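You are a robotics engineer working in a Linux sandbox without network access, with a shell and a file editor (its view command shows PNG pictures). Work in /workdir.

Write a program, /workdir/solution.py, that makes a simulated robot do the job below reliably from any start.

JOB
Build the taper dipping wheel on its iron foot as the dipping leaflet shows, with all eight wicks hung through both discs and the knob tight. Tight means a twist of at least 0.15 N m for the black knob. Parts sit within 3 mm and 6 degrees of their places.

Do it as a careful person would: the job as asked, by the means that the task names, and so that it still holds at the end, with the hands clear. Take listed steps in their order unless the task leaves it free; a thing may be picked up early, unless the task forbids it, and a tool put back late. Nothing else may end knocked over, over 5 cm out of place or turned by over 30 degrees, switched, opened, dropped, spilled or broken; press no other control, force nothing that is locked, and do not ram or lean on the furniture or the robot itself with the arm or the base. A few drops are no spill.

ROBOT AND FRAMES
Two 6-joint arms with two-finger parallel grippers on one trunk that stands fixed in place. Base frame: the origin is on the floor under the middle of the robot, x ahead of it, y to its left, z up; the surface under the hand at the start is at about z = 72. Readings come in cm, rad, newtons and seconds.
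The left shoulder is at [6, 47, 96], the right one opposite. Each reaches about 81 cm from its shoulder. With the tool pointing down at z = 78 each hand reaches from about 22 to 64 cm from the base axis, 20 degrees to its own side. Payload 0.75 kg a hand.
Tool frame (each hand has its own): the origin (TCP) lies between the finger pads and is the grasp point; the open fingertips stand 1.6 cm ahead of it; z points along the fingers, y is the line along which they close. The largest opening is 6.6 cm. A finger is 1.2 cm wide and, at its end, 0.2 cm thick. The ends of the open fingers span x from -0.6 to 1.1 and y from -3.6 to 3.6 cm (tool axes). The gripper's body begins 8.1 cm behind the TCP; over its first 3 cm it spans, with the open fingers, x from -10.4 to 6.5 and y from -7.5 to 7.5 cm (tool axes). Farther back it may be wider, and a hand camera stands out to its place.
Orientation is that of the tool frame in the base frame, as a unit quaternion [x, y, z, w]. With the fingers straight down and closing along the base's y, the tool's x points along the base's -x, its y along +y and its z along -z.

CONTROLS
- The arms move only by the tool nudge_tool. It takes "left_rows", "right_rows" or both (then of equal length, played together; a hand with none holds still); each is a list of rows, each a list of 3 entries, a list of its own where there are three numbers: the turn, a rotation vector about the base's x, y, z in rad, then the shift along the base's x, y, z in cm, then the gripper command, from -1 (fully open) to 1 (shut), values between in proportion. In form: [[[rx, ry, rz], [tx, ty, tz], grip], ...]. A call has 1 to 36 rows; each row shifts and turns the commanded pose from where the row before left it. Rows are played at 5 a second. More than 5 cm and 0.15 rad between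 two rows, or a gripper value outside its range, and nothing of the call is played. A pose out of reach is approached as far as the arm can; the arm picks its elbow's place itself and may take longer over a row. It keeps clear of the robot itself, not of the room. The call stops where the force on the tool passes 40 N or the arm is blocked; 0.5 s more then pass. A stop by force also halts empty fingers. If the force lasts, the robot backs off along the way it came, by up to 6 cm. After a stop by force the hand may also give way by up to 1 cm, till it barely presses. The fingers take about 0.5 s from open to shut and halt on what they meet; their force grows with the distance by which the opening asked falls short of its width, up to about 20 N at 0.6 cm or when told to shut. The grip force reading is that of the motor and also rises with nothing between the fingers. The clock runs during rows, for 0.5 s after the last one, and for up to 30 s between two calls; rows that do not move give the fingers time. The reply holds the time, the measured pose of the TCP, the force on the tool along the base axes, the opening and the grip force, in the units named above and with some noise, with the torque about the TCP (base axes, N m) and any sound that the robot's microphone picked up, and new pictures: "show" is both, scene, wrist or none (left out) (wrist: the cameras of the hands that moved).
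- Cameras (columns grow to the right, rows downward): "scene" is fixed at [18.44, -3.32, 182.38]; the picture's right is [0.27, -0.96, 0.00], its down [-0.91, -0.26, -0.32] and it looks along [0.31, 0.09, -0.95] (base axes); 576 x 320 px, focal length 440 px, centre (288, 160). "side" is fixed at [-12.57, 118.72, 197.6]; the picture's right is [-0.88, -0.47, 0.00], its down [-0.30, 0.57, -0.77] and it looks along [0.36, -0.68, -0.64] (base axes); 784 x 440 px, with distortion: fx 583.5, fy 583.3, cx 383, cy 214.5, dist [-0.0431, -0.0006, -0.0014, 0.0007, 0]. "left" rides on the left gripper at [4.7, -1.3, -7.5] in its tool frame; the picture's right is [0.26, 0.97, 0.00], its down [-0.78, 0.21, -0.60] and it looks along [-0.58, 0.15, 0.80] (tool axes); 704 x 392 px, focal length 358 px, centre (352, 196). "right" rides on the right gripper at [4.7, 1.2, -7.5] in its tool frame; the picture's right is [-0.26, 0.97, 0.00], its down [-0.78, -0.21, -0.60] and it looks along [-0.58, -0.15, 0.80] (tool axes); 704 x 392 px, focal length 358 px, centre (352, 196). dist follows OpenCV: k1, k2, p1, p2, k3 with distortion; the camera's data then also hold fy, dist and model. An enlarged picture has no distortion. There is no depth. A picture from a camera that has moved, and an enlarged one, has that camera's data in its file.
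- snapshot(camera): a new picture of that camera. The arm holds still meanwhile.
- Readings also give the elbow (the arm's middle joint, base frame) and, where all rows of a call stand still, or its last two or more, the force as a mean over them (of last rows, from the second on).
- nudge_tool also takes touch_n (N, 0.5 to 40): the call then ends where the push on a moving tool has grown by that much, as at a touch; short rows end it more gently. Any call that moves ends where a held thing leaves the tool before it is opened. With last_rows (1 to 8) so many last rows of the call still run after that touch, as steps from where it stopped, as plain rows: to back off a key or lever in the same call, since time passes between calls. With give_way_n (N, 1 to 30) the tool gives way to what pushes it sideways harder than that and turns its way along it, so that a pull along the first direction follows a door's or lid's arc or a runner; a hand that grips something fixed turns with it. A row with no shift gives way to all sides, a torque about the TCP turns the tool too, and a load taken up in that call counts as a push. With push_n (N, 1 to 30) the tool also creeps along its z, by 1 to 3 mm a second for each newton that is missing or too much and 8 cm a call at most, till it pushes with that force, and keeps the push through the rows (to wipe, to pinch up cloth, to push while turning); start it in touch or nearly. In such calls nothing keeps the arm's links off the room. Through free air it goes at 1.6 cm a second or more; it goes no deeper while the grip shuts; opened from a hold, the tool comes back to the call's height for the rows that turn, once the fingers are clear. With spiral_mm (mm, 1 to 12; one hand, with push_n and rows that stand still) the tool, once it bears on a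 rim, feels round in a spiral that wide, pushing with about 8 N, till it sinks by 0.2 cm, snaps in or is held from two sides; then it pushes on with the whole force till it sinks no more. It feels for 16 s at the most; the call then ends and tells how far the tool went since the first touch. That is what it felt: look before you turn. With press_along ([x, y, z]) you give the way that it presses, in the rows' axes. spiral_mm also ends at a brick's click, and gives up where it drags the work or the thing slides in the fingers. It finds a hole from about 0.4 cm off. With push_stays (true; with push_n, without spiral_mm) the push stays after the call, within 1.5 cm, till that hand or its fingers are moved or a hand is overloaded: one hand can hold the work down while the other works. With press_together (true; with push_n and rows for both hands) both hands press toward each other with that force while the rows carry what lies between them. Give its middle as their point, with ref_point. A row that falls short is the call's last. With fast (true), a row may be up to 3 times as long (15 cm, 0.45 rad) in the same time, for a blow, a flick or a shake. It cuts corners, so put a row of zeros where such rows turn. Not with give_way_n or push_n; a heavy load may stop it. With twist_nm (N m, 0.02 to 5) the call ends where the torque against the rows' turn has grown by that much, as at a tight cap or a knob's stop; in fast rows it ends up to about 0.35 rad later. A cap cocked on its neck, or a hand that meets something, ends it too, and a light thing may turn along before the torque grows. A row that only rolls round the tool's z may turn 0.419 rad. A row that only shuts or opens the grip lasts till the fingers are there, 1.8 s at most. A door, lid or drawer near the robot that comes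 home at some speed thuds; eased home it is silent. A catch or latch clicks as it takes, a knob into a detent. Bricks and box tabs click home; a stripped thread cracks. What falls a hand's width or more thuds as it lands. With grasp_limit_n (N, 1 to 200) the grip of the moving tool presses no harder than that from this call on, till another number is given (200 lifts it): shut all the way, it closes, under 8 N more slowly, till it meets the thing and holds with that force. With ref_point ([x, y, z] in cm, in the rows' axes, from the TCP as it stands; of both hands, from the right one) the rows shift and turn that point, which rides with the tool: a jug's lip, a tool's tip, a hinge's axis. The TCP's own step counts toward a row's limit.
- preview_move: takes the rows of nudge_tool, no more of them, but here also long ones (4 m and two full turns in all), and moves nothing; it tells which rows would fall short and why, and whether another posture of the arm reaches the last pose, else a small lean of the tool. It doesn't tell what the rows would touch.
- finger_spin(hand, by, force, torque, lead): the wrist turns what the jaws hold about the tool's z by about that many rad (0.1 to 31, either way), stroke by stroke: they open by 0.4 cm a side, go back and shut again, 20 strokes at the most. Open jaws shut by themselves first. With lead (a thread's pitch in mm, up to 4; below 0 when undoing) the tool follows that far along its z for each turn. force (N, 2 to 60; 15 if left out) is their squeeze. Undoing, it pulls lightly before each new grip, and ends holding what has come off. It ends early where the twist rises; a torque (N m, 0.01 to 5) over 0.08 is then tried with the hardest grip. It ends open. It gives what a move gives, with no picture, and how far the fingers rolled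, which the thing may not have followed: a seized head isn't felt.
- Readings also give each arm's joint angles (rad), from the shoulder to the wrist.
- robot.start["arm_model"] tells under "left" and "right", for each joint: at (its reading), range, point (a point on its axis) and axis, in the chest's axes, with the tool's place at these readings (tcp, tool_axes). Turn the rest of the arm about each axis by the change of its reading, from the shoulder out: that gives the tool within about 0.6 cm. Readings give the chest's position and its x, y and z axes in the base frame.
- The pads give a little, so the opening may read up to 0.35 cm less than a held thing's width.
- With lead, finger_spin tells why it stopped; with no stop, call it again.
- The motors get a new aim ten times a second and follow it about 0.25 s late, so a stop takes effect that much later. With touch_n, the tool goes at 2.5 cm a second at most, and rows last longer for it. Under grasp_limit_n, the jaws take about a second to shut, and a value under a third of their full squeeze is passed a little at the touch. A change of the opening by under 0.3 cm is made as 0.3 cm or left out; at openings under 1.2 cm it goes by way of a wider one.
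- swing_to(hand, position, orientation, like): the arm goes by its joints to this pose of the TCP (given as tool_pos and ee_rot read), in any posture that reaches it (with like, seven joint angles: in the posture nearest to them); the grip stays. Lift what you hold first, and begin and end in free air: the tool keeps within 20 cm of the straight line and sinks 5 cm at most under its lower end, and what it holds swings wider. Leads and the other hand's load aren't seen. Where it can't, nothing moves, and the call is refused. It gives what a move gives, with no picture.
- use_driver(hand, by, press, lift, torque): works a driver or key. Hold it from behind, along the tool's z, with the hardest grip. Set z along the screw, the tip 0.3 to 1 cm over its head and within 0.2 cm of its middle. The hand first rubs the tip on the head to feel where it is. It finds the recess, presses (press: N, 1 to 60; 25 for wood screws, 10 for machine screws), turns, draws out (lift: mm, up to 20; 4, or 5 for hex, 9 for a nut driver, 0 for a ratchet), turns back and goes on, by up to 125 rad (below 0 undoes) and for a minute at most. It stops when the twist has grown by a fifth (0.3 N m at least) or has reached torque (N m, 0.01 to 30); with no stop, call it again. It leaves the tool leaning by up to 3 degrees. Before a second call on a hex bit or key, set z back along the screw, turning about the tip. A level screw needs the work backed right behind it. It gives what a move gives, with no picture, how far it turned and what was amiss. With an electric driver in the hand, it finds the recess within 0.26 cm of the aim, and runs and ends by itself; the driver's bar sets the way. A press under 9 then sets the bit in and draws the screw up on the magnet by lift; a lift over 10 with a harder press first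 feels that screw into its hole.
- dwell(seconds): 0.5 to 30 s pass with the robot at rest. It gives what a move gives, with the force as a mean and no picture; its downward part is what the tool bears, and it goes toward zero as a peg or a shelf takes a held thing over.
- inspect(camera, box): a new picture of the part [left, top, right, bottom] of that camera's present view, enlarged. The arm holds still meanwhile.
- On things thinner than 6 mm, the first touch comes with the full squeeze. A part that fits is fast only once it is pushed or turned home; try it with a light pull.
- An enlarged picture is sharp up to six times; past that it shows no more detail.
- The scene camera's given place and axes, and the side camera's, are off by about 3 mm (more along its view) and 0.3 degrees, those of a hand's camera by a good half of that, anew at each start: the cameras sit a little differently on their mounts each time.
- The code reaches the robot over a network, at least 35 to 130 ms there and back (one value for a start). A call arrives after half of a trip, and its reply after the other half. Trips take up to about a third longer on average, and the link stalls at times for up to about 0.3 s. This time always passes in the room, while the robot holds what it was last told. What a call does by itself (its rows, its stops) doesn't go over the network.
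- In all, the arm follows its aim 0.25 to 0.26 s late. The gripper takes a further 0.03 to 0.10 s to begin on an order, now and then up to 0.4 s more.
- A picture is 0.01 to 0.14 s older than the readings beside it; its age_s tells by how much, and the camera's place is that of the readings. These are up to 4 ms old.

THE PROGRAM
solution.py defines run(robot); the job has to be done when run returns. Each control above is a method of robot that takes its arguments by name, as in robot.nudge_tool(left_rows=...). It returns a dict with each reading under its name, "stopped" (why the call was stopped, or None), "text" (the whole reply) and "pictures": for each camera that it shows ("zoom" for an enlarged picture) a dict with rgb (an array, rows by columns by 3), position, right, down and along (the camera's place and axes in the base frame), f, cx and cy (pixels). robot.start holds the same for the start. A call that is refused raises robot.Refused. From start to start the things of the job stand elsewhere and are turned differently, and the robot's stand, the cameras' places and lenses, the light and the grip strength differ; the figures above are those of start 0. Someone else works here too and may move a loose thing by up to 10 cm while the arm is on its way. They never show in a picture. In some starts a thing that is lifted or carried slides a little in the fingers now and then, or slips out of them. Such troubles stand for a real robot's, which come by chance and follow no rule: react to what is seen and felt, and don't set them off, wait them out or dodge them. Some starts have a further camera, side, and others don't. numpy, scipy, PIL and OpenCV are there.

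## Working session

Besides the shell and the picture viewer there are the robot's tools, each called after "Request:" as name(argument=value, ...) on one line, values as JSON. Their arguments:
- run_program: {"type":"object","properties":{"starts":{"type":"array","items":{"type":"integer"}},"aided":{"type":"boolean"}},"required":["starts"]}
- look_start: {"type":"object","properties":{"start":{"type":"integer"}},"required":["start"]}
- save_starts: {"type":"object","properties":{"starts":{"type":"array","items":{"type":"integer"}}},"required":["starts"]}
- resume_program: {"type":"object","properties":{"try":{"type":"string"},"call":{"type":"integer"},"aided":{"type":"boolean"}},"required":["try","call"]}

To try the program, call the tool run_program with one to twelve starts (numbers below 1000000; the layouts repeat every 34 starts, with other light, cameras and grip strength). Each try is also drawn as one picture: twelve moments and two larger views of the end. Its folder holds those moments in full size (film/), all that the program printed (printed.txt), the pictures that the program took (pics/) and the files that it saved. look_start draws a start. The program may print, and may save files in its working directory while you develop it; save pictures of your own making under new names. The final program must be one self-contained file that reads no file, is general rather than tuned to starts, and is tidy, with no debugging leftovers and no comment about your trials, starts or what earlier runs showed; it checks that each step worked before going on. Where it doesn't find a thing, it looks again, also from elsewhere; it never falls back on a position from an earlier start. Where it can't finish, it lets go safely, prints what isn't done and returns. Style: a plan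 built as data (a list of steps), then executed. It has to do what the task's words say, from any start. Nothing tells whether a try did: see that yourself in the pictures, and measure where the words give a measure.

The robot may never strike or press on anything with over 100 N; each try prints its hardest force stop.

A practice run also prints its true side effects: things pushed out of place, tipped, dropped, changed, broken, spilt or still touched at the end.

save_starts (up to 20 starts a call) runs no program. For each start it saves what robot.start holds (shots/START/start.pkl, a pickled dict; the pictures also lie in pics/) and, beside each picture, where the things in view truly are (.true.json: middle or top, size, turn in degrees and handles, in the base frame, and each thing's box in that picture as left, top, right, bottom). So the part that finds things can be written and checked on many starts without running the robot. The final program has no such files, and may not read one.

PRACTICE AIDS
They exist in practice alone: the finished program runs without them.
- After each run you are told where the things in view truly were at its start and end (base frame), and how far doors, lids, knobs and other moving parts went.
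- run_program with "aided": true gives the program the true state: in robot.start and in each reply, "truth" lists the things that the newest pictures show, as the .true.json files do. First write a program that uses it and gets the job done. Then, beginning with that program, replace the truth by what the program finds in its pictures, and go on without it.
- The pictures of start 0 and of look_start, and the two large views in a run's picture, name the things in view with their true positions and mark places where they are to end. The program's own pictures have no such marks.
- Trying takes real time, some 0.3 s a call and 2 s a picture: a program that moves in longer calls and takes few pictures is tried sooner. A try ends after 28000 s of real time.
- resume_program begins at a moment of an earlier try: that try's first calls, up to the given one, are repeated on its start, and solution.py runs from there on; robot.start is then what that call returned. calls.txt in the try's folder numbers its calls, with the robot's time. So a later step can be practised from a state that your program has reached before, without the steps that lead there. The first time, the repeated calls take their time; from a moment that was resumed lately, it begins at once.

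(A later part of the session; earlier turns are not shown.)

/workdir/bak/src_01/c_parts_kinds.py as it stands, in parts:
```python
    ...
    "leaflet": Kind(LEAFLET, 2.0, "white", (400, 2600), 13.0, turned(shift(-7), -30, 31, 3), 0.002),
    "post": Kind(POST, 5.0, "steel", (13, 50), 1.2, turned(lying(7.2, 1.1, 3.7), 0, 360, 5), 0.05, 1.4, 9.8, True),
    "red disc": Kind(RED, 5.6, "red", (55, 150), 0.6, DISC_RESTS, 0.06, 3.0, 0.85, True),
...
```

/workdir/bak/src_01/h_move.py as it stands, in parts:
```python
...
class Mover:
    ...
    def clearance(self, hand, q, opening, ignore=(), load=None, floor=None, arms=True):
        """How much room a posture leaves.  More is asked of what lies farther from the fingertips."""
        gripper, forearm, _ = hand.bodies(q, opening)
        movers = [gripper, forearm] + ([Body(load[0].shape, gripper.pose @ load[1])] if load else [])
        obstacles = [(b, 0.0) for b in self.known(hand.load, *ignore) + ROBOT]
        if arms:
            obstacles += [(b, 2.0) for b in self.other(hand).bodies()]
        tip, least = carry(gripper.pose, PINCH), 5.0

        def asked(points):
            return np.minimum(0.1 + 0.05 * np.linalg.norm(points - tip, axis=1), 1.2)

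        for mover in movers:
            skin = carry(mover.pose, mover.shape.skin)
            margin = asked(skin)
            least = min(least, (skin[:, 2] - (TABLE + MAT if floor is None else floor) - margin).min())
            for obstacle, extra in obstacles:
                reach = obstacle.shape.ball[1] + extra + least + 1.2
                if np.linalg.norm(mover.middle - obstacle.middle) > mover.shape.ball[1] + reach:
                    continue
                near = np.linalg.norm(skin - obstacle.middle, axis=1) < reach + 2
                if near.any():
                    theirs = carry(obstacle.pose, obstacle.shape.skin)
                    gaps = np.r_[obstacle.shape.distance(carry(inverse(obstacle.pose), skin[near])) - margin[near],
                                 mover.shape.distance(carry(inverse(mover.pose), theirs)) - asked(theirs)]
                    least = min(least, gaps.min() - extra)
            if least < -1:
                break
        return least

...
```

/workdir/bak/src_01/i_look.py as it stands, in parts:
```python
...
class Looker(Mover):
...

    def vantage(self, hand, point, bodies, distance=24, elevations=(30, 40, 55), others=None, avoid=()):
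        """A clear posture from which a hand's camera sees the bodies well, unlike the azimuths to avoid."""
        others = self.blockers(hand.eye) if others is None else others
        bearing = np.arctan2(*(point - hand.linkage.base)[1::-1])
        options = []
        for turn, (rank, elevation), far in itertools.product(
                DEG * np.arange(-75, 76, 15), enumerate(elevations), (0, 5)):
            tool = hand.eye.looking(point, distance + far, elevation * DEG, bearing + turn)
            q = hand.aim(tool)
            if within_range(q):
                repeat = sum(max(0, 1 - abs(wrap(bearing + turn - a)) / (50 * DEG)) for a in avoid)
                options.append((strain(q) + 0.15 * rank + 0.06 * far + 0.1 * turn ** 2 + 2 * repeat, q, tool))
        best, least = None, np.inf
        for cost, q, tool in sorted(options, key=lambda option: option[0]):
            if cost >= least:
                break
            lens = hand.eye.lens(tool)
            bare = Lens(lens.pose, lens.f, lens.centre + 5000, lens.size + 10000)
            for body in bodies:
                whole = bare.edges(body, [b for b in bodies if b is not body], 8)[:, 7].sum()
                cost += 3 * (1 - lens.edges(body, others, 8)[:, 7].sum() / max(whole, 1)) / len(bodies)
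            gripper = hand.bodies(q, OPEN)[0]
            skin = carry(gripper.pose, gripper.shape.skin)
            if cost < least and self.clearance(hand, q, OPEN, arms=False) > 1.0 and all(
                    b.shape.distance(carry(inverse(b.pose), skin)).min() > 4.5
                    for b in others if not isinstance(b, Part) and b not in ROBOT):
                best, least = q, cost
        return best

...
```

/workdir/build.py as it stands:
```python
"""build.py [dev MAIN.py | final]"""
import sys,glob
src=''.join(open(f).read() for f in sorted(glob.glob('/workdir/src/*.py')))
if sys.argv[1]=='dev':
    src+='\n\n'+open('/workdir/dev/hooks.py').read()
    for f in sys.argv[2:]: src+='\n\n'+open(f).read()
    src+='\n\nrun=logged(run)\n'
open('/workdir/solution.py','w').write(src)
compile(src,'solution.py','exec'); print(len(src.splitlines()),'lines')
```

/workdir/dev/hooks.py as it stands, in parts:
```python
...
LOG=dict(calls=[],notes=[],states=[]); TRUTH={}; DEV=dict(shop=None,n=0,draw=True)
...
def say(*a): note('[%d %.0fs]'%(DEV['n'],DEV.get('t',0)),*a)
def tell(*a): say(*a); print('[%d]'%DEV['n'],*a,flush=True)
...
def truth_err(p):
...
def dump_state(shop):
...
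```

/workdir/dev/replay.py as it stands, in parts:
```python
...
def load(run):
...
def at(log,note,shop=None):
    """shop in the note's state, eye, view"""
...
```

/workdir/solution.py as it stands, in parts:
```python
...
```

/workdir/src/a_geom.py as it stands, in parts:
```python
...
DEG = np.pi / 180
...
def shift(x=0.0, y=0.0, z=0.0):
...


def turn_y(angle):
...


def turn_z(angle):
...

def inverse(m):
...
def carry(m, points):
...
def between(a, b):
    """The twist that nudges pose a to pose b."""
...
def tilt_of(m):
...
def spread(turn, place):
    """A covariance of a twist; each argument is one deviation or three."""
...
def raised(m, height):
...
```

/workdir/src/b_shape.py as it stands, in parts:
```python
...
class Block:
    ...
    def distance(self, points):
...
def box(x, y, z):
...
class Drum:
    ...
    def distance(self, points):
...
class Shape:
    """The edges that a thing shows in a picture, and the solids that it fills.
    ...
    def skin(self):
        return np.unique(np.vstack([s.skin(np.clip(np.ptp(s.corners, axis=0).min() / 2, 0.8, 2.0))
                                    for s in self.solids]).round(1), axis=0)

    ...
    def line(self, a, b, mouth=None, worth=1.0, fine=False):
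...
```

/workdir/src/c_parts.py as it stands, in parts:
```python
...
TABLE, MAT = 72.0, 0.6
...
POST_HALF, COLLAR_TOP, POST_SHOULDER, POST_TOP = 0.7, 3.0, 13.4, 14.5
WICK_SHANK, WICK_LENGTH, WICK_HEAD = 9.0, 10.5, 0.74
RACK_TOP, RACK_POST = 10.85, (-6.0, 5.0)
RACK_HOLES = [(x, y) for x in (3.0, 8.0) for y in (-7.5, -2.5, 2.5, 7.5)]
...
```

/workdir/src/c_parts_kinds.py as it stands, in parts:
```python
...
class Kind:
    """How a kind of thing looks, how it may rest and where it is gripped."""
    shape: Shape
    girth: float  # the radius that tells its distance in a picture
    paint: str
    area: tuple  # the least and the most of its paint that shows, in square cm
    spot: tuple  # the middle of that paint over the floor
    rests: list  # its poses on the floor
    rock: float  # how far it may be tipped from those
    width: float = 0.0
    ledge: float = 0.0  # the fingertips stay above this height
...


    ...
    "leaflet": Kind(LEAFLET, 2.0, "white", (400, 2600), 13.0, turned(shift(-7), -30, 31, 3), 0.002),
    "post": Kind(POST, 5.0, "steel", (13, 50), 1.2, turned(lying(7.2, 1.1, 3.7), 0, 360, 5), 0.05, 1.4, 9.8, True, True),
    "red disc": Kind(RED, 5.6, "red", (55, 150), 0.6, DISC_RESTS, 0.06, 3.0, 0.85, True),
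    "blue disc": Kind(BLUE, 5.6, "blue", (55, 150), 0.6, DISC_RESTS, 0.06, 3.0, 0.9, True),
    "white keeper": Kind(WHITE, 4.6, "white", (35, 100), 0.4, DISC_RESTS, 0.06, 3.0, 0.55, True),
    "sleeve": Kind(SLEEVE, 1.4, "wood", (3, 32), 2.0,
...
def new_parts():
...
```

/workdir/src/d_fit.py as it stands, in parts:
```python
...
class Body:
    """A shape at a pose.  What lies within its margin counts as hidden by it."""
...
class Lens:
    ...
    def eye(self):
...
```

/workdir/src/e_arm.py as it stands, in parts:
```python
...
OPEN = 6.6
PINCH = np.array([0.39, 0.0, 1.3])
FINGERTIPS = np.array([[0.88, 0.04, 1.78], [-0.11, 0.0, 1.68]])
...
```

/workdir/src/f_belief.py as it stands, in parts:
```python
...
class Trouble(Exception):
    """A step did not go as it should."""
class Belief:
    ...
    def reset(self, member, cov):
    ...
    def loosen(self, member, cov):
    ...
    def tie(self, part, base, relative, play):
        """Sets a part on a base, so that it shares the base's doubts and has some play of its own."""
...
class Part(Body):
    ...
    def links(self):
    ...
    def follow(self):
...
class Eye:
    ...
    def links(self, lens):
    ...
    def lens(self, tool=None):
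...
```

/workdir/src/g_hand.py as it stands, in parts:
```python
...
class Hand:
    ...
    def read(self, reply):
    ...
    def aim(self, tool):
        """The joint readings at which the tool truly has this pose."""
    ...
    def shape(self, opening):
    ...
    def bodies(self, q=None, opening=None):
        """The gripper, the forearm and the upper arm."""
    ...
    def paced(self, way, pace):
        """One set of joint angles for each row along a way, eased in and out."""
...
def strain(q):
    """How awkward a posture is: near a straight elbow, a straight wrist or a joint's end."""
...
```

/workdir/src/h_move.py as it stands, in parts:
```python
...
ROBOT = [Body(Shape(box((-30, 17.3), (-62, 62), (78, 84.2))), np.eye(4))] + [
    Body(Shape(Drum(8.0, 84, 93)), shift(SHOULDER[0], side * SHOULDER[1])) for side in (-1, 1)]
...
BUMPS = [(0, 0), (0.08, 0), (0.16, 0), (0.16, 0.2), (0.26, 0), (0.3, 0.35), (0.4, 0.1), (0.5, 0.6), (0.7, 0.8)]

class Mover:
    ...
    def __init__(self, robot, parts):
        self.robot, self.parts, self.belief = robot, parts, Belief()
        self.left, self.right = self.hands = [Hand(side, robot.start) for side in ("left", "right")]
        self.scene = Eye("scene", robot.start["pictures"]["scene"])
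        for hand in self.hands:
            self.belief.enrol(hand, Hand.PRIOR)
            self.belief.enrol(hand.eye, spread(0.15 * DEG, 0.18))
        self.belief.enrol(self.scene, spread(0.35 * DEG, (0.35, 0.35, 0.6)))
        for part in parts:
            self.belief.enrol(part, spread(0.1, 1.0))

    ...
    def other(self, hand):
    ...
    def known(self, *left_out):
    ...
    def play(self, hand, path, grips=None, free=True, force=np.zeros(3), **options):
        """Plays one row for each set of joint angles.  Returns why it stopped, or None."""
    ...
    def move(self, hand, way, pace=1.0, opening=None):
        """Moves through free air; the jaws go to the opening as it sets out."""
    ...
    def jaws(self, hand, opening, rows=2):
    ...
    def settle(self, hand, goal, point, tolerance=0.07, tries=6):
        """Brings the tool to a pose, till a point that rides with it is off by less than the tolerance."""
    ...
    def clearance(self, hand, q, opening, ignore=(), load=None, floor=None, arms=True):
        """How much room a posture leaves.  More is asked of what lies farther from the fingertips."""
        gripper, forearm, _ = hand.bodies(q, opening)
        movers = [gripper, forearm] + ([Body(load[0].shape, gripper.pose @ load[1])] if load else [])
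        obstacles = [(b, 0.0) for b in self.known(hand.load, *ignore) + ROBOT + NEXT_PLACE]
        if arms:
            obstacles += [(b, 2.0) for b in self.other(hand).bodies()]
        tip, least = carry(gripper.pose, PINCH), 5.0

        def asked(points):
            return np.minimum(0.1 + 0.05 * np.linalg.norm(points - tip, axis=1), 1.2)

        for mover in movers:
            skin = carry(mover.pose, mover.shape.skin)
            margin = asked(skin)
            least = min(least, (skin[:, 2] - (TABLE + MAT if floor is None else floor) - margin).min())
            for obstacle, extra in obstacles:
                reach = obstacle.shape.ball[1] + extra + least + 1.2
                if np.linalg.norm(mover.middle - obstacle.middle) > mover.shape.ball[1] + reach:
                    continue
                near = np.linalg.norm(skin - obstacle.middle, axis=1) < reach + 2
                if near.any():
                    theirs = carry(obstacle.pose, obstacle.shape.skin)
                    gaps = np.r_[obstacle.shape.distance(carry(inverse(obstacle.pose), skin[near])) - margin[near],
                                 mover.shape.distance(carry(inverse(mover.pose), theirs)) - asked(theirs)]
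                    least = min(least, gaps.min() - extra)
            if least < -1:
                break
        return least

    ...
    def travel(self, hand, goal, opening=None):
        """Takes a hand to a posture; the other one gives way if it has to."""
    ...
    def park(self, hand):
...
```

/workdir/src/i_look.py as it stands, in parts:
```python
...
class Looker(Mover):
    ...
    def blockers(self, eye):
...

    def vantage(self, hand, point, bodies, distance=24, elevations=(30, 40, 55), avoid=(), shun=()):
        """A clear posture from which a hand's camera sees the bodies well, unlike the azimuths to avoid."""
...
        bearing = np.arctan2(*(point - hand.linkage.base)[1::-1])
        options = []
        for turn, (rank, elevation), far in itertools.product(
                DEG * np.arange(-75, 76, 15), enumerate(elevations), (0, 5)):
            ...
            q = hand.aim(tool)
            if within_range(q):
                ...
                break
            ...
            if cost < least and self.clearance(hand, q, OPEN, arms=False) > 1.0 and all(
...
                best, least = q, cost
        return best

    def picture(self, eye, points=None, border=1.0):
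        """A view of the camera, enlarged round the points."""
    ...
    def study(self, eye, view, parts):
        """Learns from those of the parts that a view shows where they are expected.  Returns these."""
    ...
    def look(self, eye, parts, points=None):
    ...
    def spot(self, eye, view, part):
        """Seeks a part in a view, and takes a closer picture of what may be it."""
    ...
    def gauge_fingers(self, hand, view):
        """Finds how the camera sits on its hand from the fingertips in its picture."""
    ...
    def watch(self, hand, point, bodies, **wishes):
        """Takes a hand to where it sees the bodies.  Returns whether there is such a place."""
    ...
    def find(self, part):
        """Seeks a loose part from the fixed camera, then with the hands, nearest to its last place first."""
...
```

```bash
cd /workdir && mkdir -p bak && cp -r src bak/src_01
python3 - <<'EOF'
p='/workdir/src/c_parts_kinds.py'; s=open(p).read()
s=s.replace('''    square: bool = False
''','''    square: bool = False  # it fits its seat only at quarter turns
    flat: bool = False  # it is gripped only on its faces
''').replace("0.05, 1.4, 9.8, True),","0.05, 1.4, 9.8, True, True),")
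open(p,'w').write(s)
p='/workdir/src/i_look.py'; s=open(p).read()
s=s.replace("elevations=(30, 40, 55), others=None, avoid=()):","elevations=(30, 40, 55), avoid=(), shun=()):")
s=s.replace("        others = self.blockers(hand.eye) if others is None else others\n","        others, shun = self.blockers(hand.eye), list(shun) + self.other(hand).bodies()\n")
s=s.replace('''                    b.shape.distance(carry(inverse(b.pose), skin)).min() > 4.5
                    for b in others if not isinstance(b, Part) and b not in ROBOT):''','''                    b.shape.distance(carry(inverse(b.pose), skin)).min() > 4.5 for b in shun):''')
open(p,'w').write(s)
p='/workdir/src/h_move.py'; s=open(p).read()
s=s.replace('''for side in (-1, 1)]
BUMPS''','''for side in (-1, 1)]
NEXT_PLACE = [Body(Shape(box((30, 100), (53, 110), (TABLE, TABLE + 8))), np.eye(4))]
BUMPS''').replace("self.known(hand.load, *ignore) + ROBOT]","self.known(hand.load, *ignore) + ROBOT + NEXT_PLACE]")
open(p,'w').write(s)
EOF
cat > src/j_work.py <<'EOF'


# ---------------------------------------------------------------- picking and placing

SPINS = 24
LEANS = DEG * np.array([-90, -75, -60, -45, -30, -15, 0, 10, 20, 28, 35, 42, 50, 58, 66, 75, 90])
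STANDOFF, STRADDLE, RELEASE, RETREAT = 6.0, 1.5, 0.9, 3.5


@dataclass(eq=False)
class Seat:
    """Where a part goes: on which base, at what place of it, and how far it slides to get there."""
    part: Part
    base: Part
    place: tuple
    entry: float
    play: np.ndarray
    drops: tuple = (0.0,)

    def pose(self, height=0.0, turn=0.0):
        return self.base.pose @ shift(*self.place) @ shift(z=height) @ turn_z(turn)

    @property
    def hover(self):
        return self.entry + 0.9 + 0.4 * self.part.shape.solids[0].radius


@dataclass
class Way:
    """How a part is taken to its seat: the hand, its pose on the part, the part's turn and its last drop."""
    hand: Hand
    grasp: np.ndarray
    turn: float
    drop: float


def grasp_pose(kind, spin, lean):
    """The tool's pose in a part's frame that pinches its axis."""
    depth = ((FINGERTIPS - PINCH) @ [np.sin(lean), 0, np.cos(lean)]).max()
    return shift(z=kind.ledge + depth) @ turn_z(2 * np.pi * spin / SPINS) @ turn_y(np.pi - lean) @ shift(*-PINCH)


def backed(tool, distance):
    return tool @ shift(z=-distance)


class Shop(Looker):
    """Takes parts to their seats."""

    def effort(self, hand, tools):
        postures = [hand.aim(tool) for tool in tools]
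        return max(map(strain, postures)) if all(map(within_range, postures)) else np.inf

    def can_take(self, hand, part, tool):
        floor = min(carry(part.pose, part.shape.skin)[:, 2].min(), TABLE + MAT) - 0.2
        return all(self.clearance(hand, hand.aim(backed(tool, back)), opening, floor=floor, arms=False) > 0
                   for back, opening in ((0, part.kind.width + STRADDLE), (2.5, part.kind.width + STRADDLE), (STANDOFF, OPEN)))

    def can_leave(self, hand, seat, tool):
        width = seat.part.kind.width
        checks = [(tool, width + RELEASE), (backed(tool, RETREAT / 2), width + RELEASE), (backed(tool, RETREAT), width + RELEASE),
                  (raised(tool, 1.5), width), (raised(tool, 3), width)]
        return all(self.clearance(hand, hand.aim(at), opening, [seat.part], arms=False) > 0 for at, opening in checks)

    def choose(self, seat, lift):
        """The easiest way to take a part and put it on its seat with one grip, or None."""
        part, kind, options = seat.part, seat.part.kind, []
        quarter = SPINS // 4
        for hand, lean in itertools.product(self.hands, LEANS):
            grasps = [grasp_pose(kind, spin, lean) for spin in range(SPINS)]
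            taking = {spin: self.effort(hand, [tool, backed(tool, STANDOFF), raised(tool, lift)])
                      for spin in range(0, SPINS, quarter if kind.flat else 1) for tool in [part.pose @ grasps[spin]]}
            taking = {spin: cost for spin, cost in taking.items() if cost < np.inf}
            for heading in range(SPINS if taking else 0):
                leaving = self.effort(hand, [seat.pose(h) @ grasps[heading] for h in (0, seat.hover)])
                options += [(cost + 1.5 * leaving + 0.3 * drop + 0.4 * (lean - 0.6) ** 2, hand, lean, spin, heading, drop)
                            for spin, cost in taking.items() for drop in seat.drops
                            if leaving < np.inf and (not kind.square or (heading - spin) % quarter == 0)]
        takes = functools.cache(lambda hand, lean, spin: self.can_take(hand, part, part.pose @ grasp_pose(kind, spin, lean)))
        leaves = functools.cache(lambda hand, lean, heading, drop: self.can_leave(
            hand, seat, seat.pose(drop) @ grasp_pose(kind, heading, lean)))
        for _, hand, lean, spin, heading, drop in sorted(options, key=lambda option: option[0]):
            if takes(hand, lean, spin) and leaves(hand, lean, heading, drop):
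                return Way(hand, grasp_pose(kind, spin, lean), 2 * np.pi * (heading - spin) / SPINS, drop)
        return None

    def take(self, part, way, lift, beside=()):
        hand, width = way.hand, part.kind.width
        self.travel(hand, hand.aim(backed(part.pose @ way.grasp, STANDOFF)), OPEN)
        pinch = carry(part.pose @ way.grasp, PINCH)
        if part not in self.look(hand.eye, [part, *beside], pinch + 3.0 * np.r_[np.eye(3), -np.eye(3)]):
            raise Trouble(f"the {part.name} is not where it was")
        goal = part.pose @ way.grasp
        self.move(hand, hand.line(backed(goal, 1.5)), 0.5, width + STRADDLE)
        self.move(hand, hand.line(goal), 0.3)
        self.settle(hand, goal, carry(goal, PINCH), 0.1)
        self.jaws(hand, 0, 3)
        if abs(hand.opening - width + 0.15) > 0.4:
            raise Trouble(f"the fingers missed the {part.name}")
        grip = inverse(hand.tool) @ part.pose
        part.grip = shift(y=-carry(grip, carry(way.grasp, PINCH))[1]) @ grip
        part.holder, hand.load = hand, part
        part.follow()
        self.belief.reset(part, held_doubt(part))
        self.move(hand, hand.line(raised(hand.tool, lift)), 0.35)

    def doubt(self, seat):
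        """The deviation across its axis of the held part's lower end from its seat."""
        point = seat.part.pose[:3, 3]
        rows = sum(sign * np.c_[np.cross(point - p.pose[:3, 3], np.eye(3)), np.eye(3)] @ self.belief.rows(p.links())
                   for sign, p in ((1, seat.part), (-1, seat.base)))[:2]
        return np.sqrt(np.linalg.eigvalsh(rows @ self.belief.cov @ rows.T)[-1])

    def sight(self, seat, way, limit=0.045):
        """Has the other hand look at the held part and its seat till it is sure how they lie to each other."""
        part, watcher, azimuths = seat.part, self.other(way.hand), []
        below = way.hand.bodies(way.hand.aim(seat.pose(0, way.turn) @ inverse(part.grip)))
        points = np.vstack([carry(part.pose, part.shape.corners), carry(seat.pose(seat.entry), 4.0 * np.r_[np.eye(3), -np.eye(3)])])
        for _ in range(4):
            if not self.watch(watcher, (points.min(0) + points.max(0)) / 2, [part, seat.base], avoid=azimuths, shun=below):
                break
            azimuths.append(np.arctan2(*watcher.eye.lens().pose[1::-1, 2]))
            seen = self.look(watcher.eye, [part] + [p for p in self.parts if p.fitted], points)
            if part in seen and seat.base in seen and self.doubt(seat) < limit:
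                return
        raise Trouble(f"the {part.name} cannot be seen over its seat")

    def let_go(self, hand):
        part = hand.load
        self.jaws(hand, part.kind.width + RELEASE, 3)
        part.holder = hand.load = None
        self.move(hand, hand.line(backed(hand.tool, RETREAT)), 0.4)


def held_doubt(part):
    """How far a part may have shifted and swung about the point where it is pinched."""
    lever = np.block([[np.eye(3), np.zeros((3, 3))], [np.cross(-carry(inverse(part.grip), PINCH), np.eye(3)), np.eye(3)]])
    return lever @ spread(0.04, 0.12) @ lever.T
EOF
cat > dev/x_a.py <<'EOF'
def prepare(robot):
    shop=Shop(robot,new_parts()); P={p.name:p for p in shop.parts}; W=[p for p in shop.parts if p.name=='wick']
    for hand in shop.hands: shop.gauge_fingers(hand,hand.eye.view(robot.start['pictures'][hand.side]))
    for hand in shop.hands: shop.park(hand)
    view=shop.picture(shop.scene)
    for n in ('foot','rack','leaflet','red disc','blue disc','white keeper','sleeve','knob'):
        if not shop.spot(shop.scene,view,P[n]) and n!='leaflet': shop.find(P[n])
        if n=='rack':
            shop.belief.tie(P['post'],P['rack'],shift(*RACK_POST,MAT+.05),spread(0.015,0.04))
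            for w,h in zip(W,RACK_HOLES): shop.belief.tie(w,P['rack'],shift(*h,RACK_TOP-WICK_SHANK),spread(0.01,0.06))
    for hand,names in ((shop.right,('foot','blue disc','white keeper')),(shop.left,('foot','knob','rack'))):
        for n in names:
            if shop.watch(hand,P[n].middle,[P[n]],distance=36,elevations=(55,45,65)):
                shop.look(hand.eye,[P[n]]); shop.study(hand.eye,shop.picture(hand.eye),[p for p in shop.known() if p.name!='wick'])
    P['foot'].fitted=True
    return shop,P,W
def rel(seat,turn=0):
    m=inverse(seat.pose(0,turn))@seat.part.pose; return 'rel %s rot %s'%(m[:3,3].round(2),(between(np.eye(4),m)[:3]/DEG).round(1))
def put(shop,seat,lift,beside=()):
    part=seat.part; t=time.process_time(); way=shop.choose(seat,lift); hand=way.hand
    tell(part.name,hand.side,'lean %.0f'%(180-tilt_of(way.grasp)/DEG),'drop',way.drop,'%.1fs'%(time.process_time()-t))
    shop.take(part,way,lift,beside); say('opening',hand.opening,truth_err(part))
    goal=lambda h: seat.pose(h,way.turn)@inverse(part.grip)
    shop.travel(hand,hand.aim(goal(seat.hover))); g0=part.grip.copy()
    shop.sight(seat,way); say('in hand moved',between(g0,part.grip),'doubt',shop.doubt(seat),rel(seat,way.turn))
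    shop.move(hand,hand.line(goal(seat.entry+.35)),.4); say('before settle',rel(seat,way.turn))
    shop.settle(hand,goal(seat.entry+.35),seat.pose(seat.entry+.35)[:3,3]); say('settled',rel(seat,way.turn),hand.force)
    watcher=shop.other(hand); h=seat.entry+.35
    for nxt in [seat.entry-d for d in (.15,.6,1.2)]+list(np.arange(seat.entry-3,way.drop+.5,-2))+[way.drop,way.drop-.3]:
        path=hand.paced(hand.line(goal(nxt),goal(h)),.15); h=nxt
        shop.play(hand,list(path)+[path[-1]],free=False); say('down to %.2f'%nxt,rel(seat,way.turn),hand.force,hand.opening)
        if abs(nxt-seat.entry+1.2)<.01 or nxt==way.drop-.3:
            shop.belief.loosen(part,held_doubt(part)/4); shop.look(watcher.eye,[part,seat.base],carry(part.pose,part.shape.corners)); say('   seen',rel(seat,way.turn))
    shop.let_go(hand); part.fitted=True
    shop.belief.tie(part,seat.base,shift(*seat.place)@turn_z(way.turn),seat.play)
    got=shop.look(watcher.eye,[p for p in shop.parts if p.fitted],carry(part.pose,part.shape.corners)); tell('   final',part in got,rel(seat,way.turn),truth_err(part))
    LOG['states'].append(dump_state(shop))
def run(robot):
    shop,P,W=prepare(robot)
    on=spread((.01,.01,.025),.03)
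    put(shop,Seat(P['post'],P['foot'],(0,0,1.05),2.4,spread(.015,.03)),3.5,[P['rack']])
    for n,z in (('red disc',3.0),('sleeve',5.0),('blue disc',9.6)):
        put(shop,Seat(P[n],P['post'],(0,0,z),POST_SHOULDER-z,on),3)
    for w,k in zip(W[:3],(0,3,5)):
        put(shop,Seat(w,P['blue disc'],(4.5*np.cos(k*np.pi/4),4.5*np.sin(k*np.pi/4),.6-WICK_SHANK),9.0,spread(.02,.1),(0,.8,1.6,2.4)),11,[P['rack']])
EOF
python3 build.py dev dev/x_a.py && cat > /tmp/pl.py <<'EOF'
exec(open('/workdir/dev/replay.py').read())
import time
for r in ('009_start7','009_start0','009_start15','009_start3'):
    log=load(r); shop,eye,view=at(log,log['notes'][-1]); P={p.name:p for p in shop.parts}; W=[p for p in shop.parts if p.name=='wick']
    for w,h in zip(W,RACK_HOLES): shop.belief.tie(w,P['rack'],shift(*h,RACK_TOP-WICK_SHANK),spread(0.01,0.06))
    S=[(Seat(P['post'],P['foot'],(0,0,1.05),2.4,None),3.5)]+[(Seat(P[n],P['post'],(0,0,z),POST_SHOULDER-z,None),3) for n,z in (('red disc',3.0),('sleeve',5.0),('blue disc',9.6))]
    S+=[(Seat(w,P['blue disc'],(4.5*np.cos(k*np.pi/4),4.5*np.sin(k*np.pi/4),.6-WICK_SHANK),9.0,None,(0,.8,1.6,2.4)),11) for k,w in enumerate(W)]
    S+=[(Seat(P['white keeper'],P['post'],(0,0,11.8),1.6,None),3),(Seat(P['knob'],P['post'],(0,0,13.5),1.,None),3)]
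    out=[]
    for seat,lift in S:
        t=time.time(); way=shop.choose(seat,lift)
        if way is None: out.append(seat.part.name+' NONE %.0fs'%(time.time()-t)); seat.part.pose=seat.pose(); continue
        seat.part.pose=seat.pose(0,way.turn); T=seat.part.pose@way.grasp
        out.append('%s %s l%.0f h%.0f d%.1f s%.1f %.0fs'%(seat.part.name[:4],way.hand.side[0],180-tilt_of(way.grasp)/DEG,np.arctan2(-T[0,1],T[1,1])/DEG,way.drop,strain(way.hand.aim(T)),time.time()-t))
    print(r,' | '.join(out))
EOF
python3 /tmp/pl.py
```

```text
1645 lines
009_start7 post l l58 h0 d0.0 s0.3 0s | red  r l45 h-105 d0.0 s0.3 1s | slee r l42 h30 d0.0 s0.1 1s | blue r l42 h45 d0.0 s0.0 1s | wick l l35 h-45 d0.0 s0.0 1s | wick l l42 h-60 d0.0 s0.0 1s | wick l l58 h-15 d0.8 s0.3 1s | wick l l50 h-45 d0.8 s0.4 1s | wick l l66 h-75 d0.0 s0.5 1s | wick l l42 h-45 d0.0 s0.1 1s | wick l l35 h-45 d0.0 s0.0 1s | wick l l35 h-30 d0.0 s0.0 1s | whit r l45 h-165 d0.0 s0.2 0s | knob l l42 h-45 d0.0 s0.0 0s
009_start0 post l l28 h-90 d0.0 s0.1 0s | red  r l45 h-75 d0.0 s0.2 1s | slee r l50 h-0 d0.0 s0.2 1s | blue r l28 h45 d0.0 s0.0 1s | wick l l20 h-60 d0.0 s0.0 1s | wick l l28 h-60 d0.0 s0.0 1s | wick l l42 h-15 d0.0 s0.1 1s | wick l l35 h-45 d0.0 s0.0 1s | wick l l42 h-75 d0.0 s0.1 1s | wick l l28 h-45 d0.0 s0.0 1s | wick l l20 h-45 d0.0 s0.0 1s | wick l l20 h-45 d0.0 s0.0 1s | whit r l30 h-105 d0.0 s0.2 1s | knob l l28 h-45 d0.0 s0.0 1s
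009_start15 post l l10 h-90 d0.0 s0.0 0s | red  r l45 h-105 d0.0 s1.1 2s | slee r l20 h60 d0.0 s0.0 1s | blue r l20 h60 d0.0 s0.0 0s | wick l l20 h-75 d0.0 s0.0 1s | wick l l20 h-45 d0.0 s0.0 0s | wick l l20 h-45 d0.0 s0.0 1s | wick l l20 h-60 d0.0 s0.0 1s | wick l l20 h-60 d0.0 s0.0 1s | wick l l20 h-60 d0.0 s0.0 1s | wick l l20 h-75 d0.0 s0.0 1s | wick l l20 h-60 d0.0 s0.0 1s | whit r l30 h-165 d0.0 s0.1 1s | knob l l15 h30 d0.0 s0.1 1s
009_start3 post l l50 h-90 d0.0 s0.2 0s | red  r l45 h-105 d0.0 s0.2 1s | slee r l35 h45 d0.0 s0.0 1s | blue r l35 h45 d0.0 s0.0 1s | wick l l58 h-15 d0.0 s0.3 1s | wick l l42 h-45 d0.8 s0.1 1s | wick l l50 h-75 d0.0 s0.2 1s | wick l l35 h-45 d0.0 s0.0 1s | wick l l28 h-45 d0.0 s0.0 1s | wick l l28 h-45 d0.0 s0.0 0s | wick l l28 h-45 d0.0 s0.0 0s | wick l l35 h-45 d0.0 s0.0 0s | whit r l45 h-105 d0.0 s0.2 0s | knob l l35 h-45 d0.0 s0.0 0s
```

```bash
cd /workdir && sed -i 's/for s in self.solids\]).round(1), axis=0)/for s in self.solids]).round(2), axis=0)/' src/b_shape.py && sed -i 's/return np.minimum(0.1 + 0.05 \* np.linalg.norm(points - tip, axis=1), 1.2)/return np.clip(0.1 + 0.05 * (np.linalg.norm(points - tip, axis=1) - opening \/ 2), 0.1, 1.2)/' src/h_move.py && python3 /tmp/pl.py | cut -c1-130,370-; python3 build.py dev dev/x_a.py
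```

```text
009_start7 post l l58 h0 d0.0 s0.3 0s | red  r l42 h30 d0.0 s0.1 1s | slee r l42 h30 d0.0 s0.1 0s | blue r l42 h45 d0.0 s0.0 0s | 0.0 0s | whit r l50 h75 d0.0 s0.2 0s | knob l l42 h-45 d0.0 s0.0 0s
009_start0 post l l28 h-90 d0.0 s0.1 0s | red  r l28 h60 d0.0 s0.0 0s | slee r l50 h-0 d0.0 s0.2 0s | blue r l28 h45 d0.0 s0.0 1s  s0.0 0s | whit r l28 h45 d0.0 s0.0 0s | knob l l28 h-45 d0.0 s0.0 0s
009_start15 post l l10 h-90 d0.0 s0.0 0s | red  l l28 h-75 d0.0 s0.1 1s | slee r l20 h60 d0.0 s0.0 1s | blue r l20 h60 d0.0 s0.0 1.0 s0.0 1s | whit r l20 h75 d0.0 s0.0 1s | knob l l15 h30 d0.0 s0.1 1s
009_start3 post l l50 h-90 d0.0 s0.2 0s | red  r l35 h45 d0.0 s0.0 0s | slee r l35 h45 d0.0 s0.0 1s | blue r l35 h45 d0.0 s0.0 1s  s0.0 1s | whit r l35 h60 d0.0 s0.0 1s | knob l l35 h-45 d0.0 s0.0 1s
1645 lines
```

Request:
run_program(starts=[1,4,7], aided=true)

```text
start 1: the program ran to its end; ended at 114 s after 85 calls; force stops 0; side effects: dip guide is still touched; picture: runs/010_start1/film.png
truly, at the start (base frame, cm): square post middle [41.0, 36.0, 79.9], turned -90.0 degrees; red guide disc middle [39.2, -20.9, 73.6], turned -93.0 degrees; blue wick disc middle [41.3, -35.1, 73.7], turned -20.0 degrees; wooden sleeve middle [51.5, -38.7, 74.9], turned -17.0 degrees; white keeper disc middle [62.2, -25.7, 73.2], turned 5.0 degrees; weighted wick middle [50.0, 38.5, 79.0], turned 0.0 degrees; weighted wick middle [50.0, 33.5, 79.0], turned 0.0 degrees; weighted wick middle [50.0, 28.5, 79.0], turned 0.0 degrees; weighted wick middle [50.0, 23.5, 79.0], turned 0.0 degrees; weighted wick middle [55.0, 38.5, 79.0], turned 0.0 degrees; weighted wick middle [55.0, 33.5, 79.0], turned 0.0 degrees; weighted wick middle [55.0, 28.5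, 79.0], turned 0.0 degrees; weighted wick middle [55.0, 23.5, 79.0], turned 0.0 degrees; black knob middle [32.1, 25.5, 73.5], turned -84.0 degrees; wick rack board middle [47.0, 31.0, 77.4], turned -90.0 degrees; iron foot middle [47.0, 0.0, 73.7], turned -90.0 degrees
truly, at the end (base frame, cm): square post middle [47.0, 0.0, 80.8], turned -90.0 degrees; red guide disc middle [35.9, -36.0, 102.2], turned 147.0 degrees; blue wick disc middle [41.3, -35.1, 73.7], turned -20.0 degrees; wooden sleeve middle [51.5, -38.7, 74.9], turned -17.0 degrees; white keeper disc middle [62.2, -25.7, 73.2], turned 5.0 degrees; weighted wick middle [50.0, 38.5, 79.0], turned 0.0 degrees; weighted wick middle [50.0, 33.5, 79.0], turned 0.0 degrees; weighted wick middle [50.0, 28.5, 79.0], turned 0.0 degrees; weighted wick middle [50.0, 23.5, 79.0], turned 0.0 degrees; weighted wick middle [55.0, 38.5, 79.0], turned 0.0 degrees; weighted wick middle [55.0, 33.5, 79.0], turned 0.0 degrees; weighted wick middle [55.0, 28.5, 79.0], turned 0.0 degrees; weighted wick middle [55.0, 23.5, 79.0], turned 0.0 degrees; black knob middle [32.1, 25.5, 73.5], turned -84.0 degrees; iron foot middle [47.0, 0.0, 73.7], turned -90.0 degrees; wick rack board middle [47.0, 31.0, 77.4], turned -90.0 degrees
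[45] post left lean 28 drop 0.0 0.3s
[68]    final True rel [-0.03 -0.01 -0.06] rot [ 0.5 -1.2  0.9] err [-0.29  0.15 -0.66] yaw 1.0 tilt 1.1/0
[68] red disc right lean 28 drop 0.0 0.7s
[85] Traceback (most recent call last):
  File "solution.py", line 1590, in f
    try: run(Spy(robot))
         ~~~^^^^^^^^^^^^
  File "solution.py", line 1640, in run
    put(shop,Seat(P[n],P['post'],(0,0,z),POST_SHOULDER-z,on),3)
    ~~~^^^^^^^^^^^^^^^^^^^^^^^^^^^^^^^^^^^^^^^^^^^^^^^^^^^^^^^^
  File "solution.py", line 1622, in put
    shop.sight(seat,way); say('in hand moved',between(g0,part.grip),'doubt',shop.doubt(seat),rel(seat,way.turn))
    ~~~~~~~~~~^^^^^^^^^^
  File "solution.py", line 1487, in sight
    raise Trouble(f"the {part.name} cannot be seen over its seat")
<run_path>.Trouble: the red disc cannot be seen over its seat

start 4: the program ran to its end; ended at 112 s after 75 calls; force stops 0; side effects: dip guide is still touched; picture: runs/010_start4/film.png
truly, at the start (base frame, cm): square post middle [40.6, 35.4, 79.9], turned -89.0 degrees; red guide disc middle [40.4, -17.3, 73.6], turned -91.0 degrees; blue wick disc middle [35.3, -34.1, 73.7], turned -140.0 degrees; wooden sleeve middle [54.0, -37.5, 74.9], turned 24.0 degrees; white keeper disc middle [58.6, -26.1, 73.4], turned 108.0 degrees; weighted wick middle [49.6, 38.1, 79.0], turned 1.0 degrees; weighted wick middle [49.7, 33.1, 79.0], turned 1.0 degrees; weighted wick middle [49.7, 28.1, 79.0], turned 1.0 degrees; weighted wick middle [49.8, 23.1, 79.0], turned 1.0 degrees; weighted wick middle [54.6, 38.2, 79.0], turned 1.0 degrees; weighted wick middle [54.7, 33.2, 79.0], turned 1.0 degrees; weighted wick middle [54.7, 28.2, 79.0], turned 1.0 degrees; weighted wick middle [54.8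, 23.2, 79.0], turned 1.0 degrees; black knob middle [44.5, 27.7, 74.1], turned 37.0 degrees; iron foot middle [47.0, 0.0, 73.7], turned -90.0 degrees; wick rack board middle [46.7, 30.5, 77.4], turned -89.0 degrees
truly, at the end (base frame, cm): square post middle [47.0, 0.0, 80.8], turned 90.0 degrees; red guide disc middle [36.2, -35.6, 102.3], turned -9.0 degrees; blue wick disc middle [35.3, -34.1, 73.7], turned -140.0 degrees; wooden sleeve middle [54.0, -37.5, 74.9], turned 24.0 degrees; white keeper disc middle [58.6, -26.1, 73.4], turned 108.0 degrees; weighted wick middle [49.6, 38.1, 79.0], turned 1.0 degrees; weighted wick middle [49.6, 33.1, 79.0], turned 1.0 degrees; weighted wick middle [49.7, 28.1, 79.0], turned 1.0 degrees; weighted wick middle [49.8, 23.1, 79.0], turned 1.0 degrees; weighted wick middle [54.5, 38.2, 79.0], turned 1.0 degrees; weighted wick middle [54.6, 33.2, 79.0], turned 1.0 degrees; weighted wick middle [54.7, 28.2, 79.0], turned 1.0 degrees; weighted wick middle [54.8, 23.2, 79.0], turned 1.0 degrees; black knob middle [44.5, 27.7, 74.1], turned 37.0 degrees; iron foot middle [47.0, 0.0, 73.7], turned -90.0 degrees; wick rack board middle [46.7, 30.5, 77.4], turned -89.0 degrees
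[30] post left lean 28 drop 0.0 0.3s
[59]    final True rel [ 0.02  0.03 -0.06] rot [-0.4  0.9  0.5] err [-0.17 -0.35 -0.55] yaw 0.0 tilt 0.9/0
[59] red disc right lean 28 drop 0.0 0.8s
[75] Traceback (most recent call last):
  File "solution.py", line 1590, in f
    try: run(Spy(robot))
         ~~~^^^^^^^^^^^^
  File "solution.py", line 1640, in run
    put(shop,Seat(P[n],P['post'],(0,0,z),POST_SHOULDER-z,on),3)
    ~~~^^^^^^^^^^^^^^^^^^^^^^^^^^^^^^^^^^^^^^^^^^^^^^^^^^^^^^^^
  File "solution.py", line 1622, in put
    shop.sight(seat,way); say('in hand moved',between(g0,part.grip),'doubt',shop.doubt(seat),rel(seat,way.turn))
    ~~~~~~~~~~^^^^^^^^^^
  File "solution.py", line 1487, in sight
    raise Trouble(f"the {part.name} cannot be seen over its seat")
<run_path>.Trouble: the red disc cannot be seen over its seat

start 7: the program ran to its end; ended at 156 s after 102 calls; force stops 0; side effects: dip sleeve is still touched; picture: runs/010_start7/film.png
truly, at the start (base frame, cm): square post middle [49.9, 35.2, 79.9], turned -93.0 degrees; red guide disc middle [49.7, -15.3, 73.6], turned 101.0 degrees; blue wick disc middle [57.8, -41.6, 73.5], turned -24.0 degrees; wooden sleeve middle [59.4, -27.4, 74.9], turned 70.0 degrees; white keeper disc middle [72.6, -25.4, 73.2], turned -76.0 degrees; weighted wick middle [59.0, 37.2, 79.0], turned -3.0 degrees; weighted wick middle [58.7, 32.2, 79.0], turned -3.0 degrees; weighted wick middle [58.4, 27.2, 79.0], turned -3.0 degrees; weighted wick middle [58.1, 22.2, 79.0], turned -3.0 degrees; weighted wick middle [64.0, 36.9, 79.0], turned -3.0 degrees; weighted wick middle [63.7, 31.9, 79.0], turned -3.0 degrees; weighted wick middle [63.4, 26.9, 79.0], turned -3.0 degrees; weighted wick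 middle [63.1, 22.0, 79.0], turned -3.0 degrees; black knob middle [39.4, 26.4, 73.5], turned 93.0 degrees; wick rack board middle [55.6, 29.9, 77.4], turned -93.0 degrees; iron foot middle [57.0, 0.0, 73.7], turned -90.0 degrees
truly, at the end (base frame, cm): square post middle [56.7, 0.3, 80.8], turned -180.0 degrees; red guide disc middle [56.9, 0.2, 77.5], turned -180.0 degrees; blue wick disc middle [57.8, -41.6, 73.5], turned -24.0 degrees; wooden sleeve middle [57.6, -0.3, 90.1], turned -1.0 degrees; white keeper disc middle [72.6, -25.4, 73.2], turned -76.0 degrees; weighted wick middle [59.0, 37.2, 79.0], turned -3.0 degrees; weighted wick middle [58.7, 32.2, 79.0], turned -3.0 degrees; weighted wick middle [58.4, 27.2, 79.0], turned -3.0 degrees; weighted wick middle [58.1, 22.2, 79.0], turned -3.0 degrees; weighted wick middle [64.0, 36.9, 79.0], turned -3.0 degrees; weighted wick middle [63.7, 31.9, 79.0], turned -3.0 degrees; weighted wick middle [63.4, 26.9, 79.0], turned -3.0 degrees; weighted wick middle [63.1, 21.9, 79.0], turned -3.0 degrees; black knob middle [39.4, 26.4, 73.5], turned 93.0 degrees; iron foot middle [57.0, 0.0, 73.7], turned -90.0 degrees; wick rack board middle [55.6, 29.9, 77.4], turned -93.0 degrees
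[30] post left lean 58 drop 0.0 0.3s
[54]    final True rel [ 0.04  0.02 -0.06] rot [-0.1  1.2 -0.6] err [-0.38 -0.27 -0.54] yaw -0.6 tilt 1.2/0
[54] red disc right lean 42 drop 0.0 0.7s
[85]    final False rel [0. 0. 0.] rot [ 0. -0.  0.] err [-0.51 -0.03 -0.52] yaw 0.1 tilt 0.2/0
[85] sleeve right lean 42 drop 0.0 0.7s
[102] Traceback (most recent call last):
  File "solution.py", line 1590, in f
    try: run(Spy(robot))
         ~~~^^^^^^^^^^^^
  File "solution.py", line 1640, in run
    put(shop,Seat(P[n],P['post'],(0,0,z),POST_SHOULDER-z,on),3)
    ~~~^^^^^^^^^^^^^^^^^^^^^^^^^^^^^^^^^^^^^^^^^^^^^^^^^^^^^^^^
  File "solution.py", line 1622, in put
    shop.sight(seat,way); say('in hand moved',between(g0,part.grip),'doubt',shop.doubt(seat),rel(seat,way.turn))
    ~~~~~~~~~~^^^^^^^^^^
  File "solution.py", line 1487, in sight
    raise Trouble(f"the {part.name} cannot be seen over its seat")
<run_path>.Trouble: the sleeve cannot be seen over its seat
```

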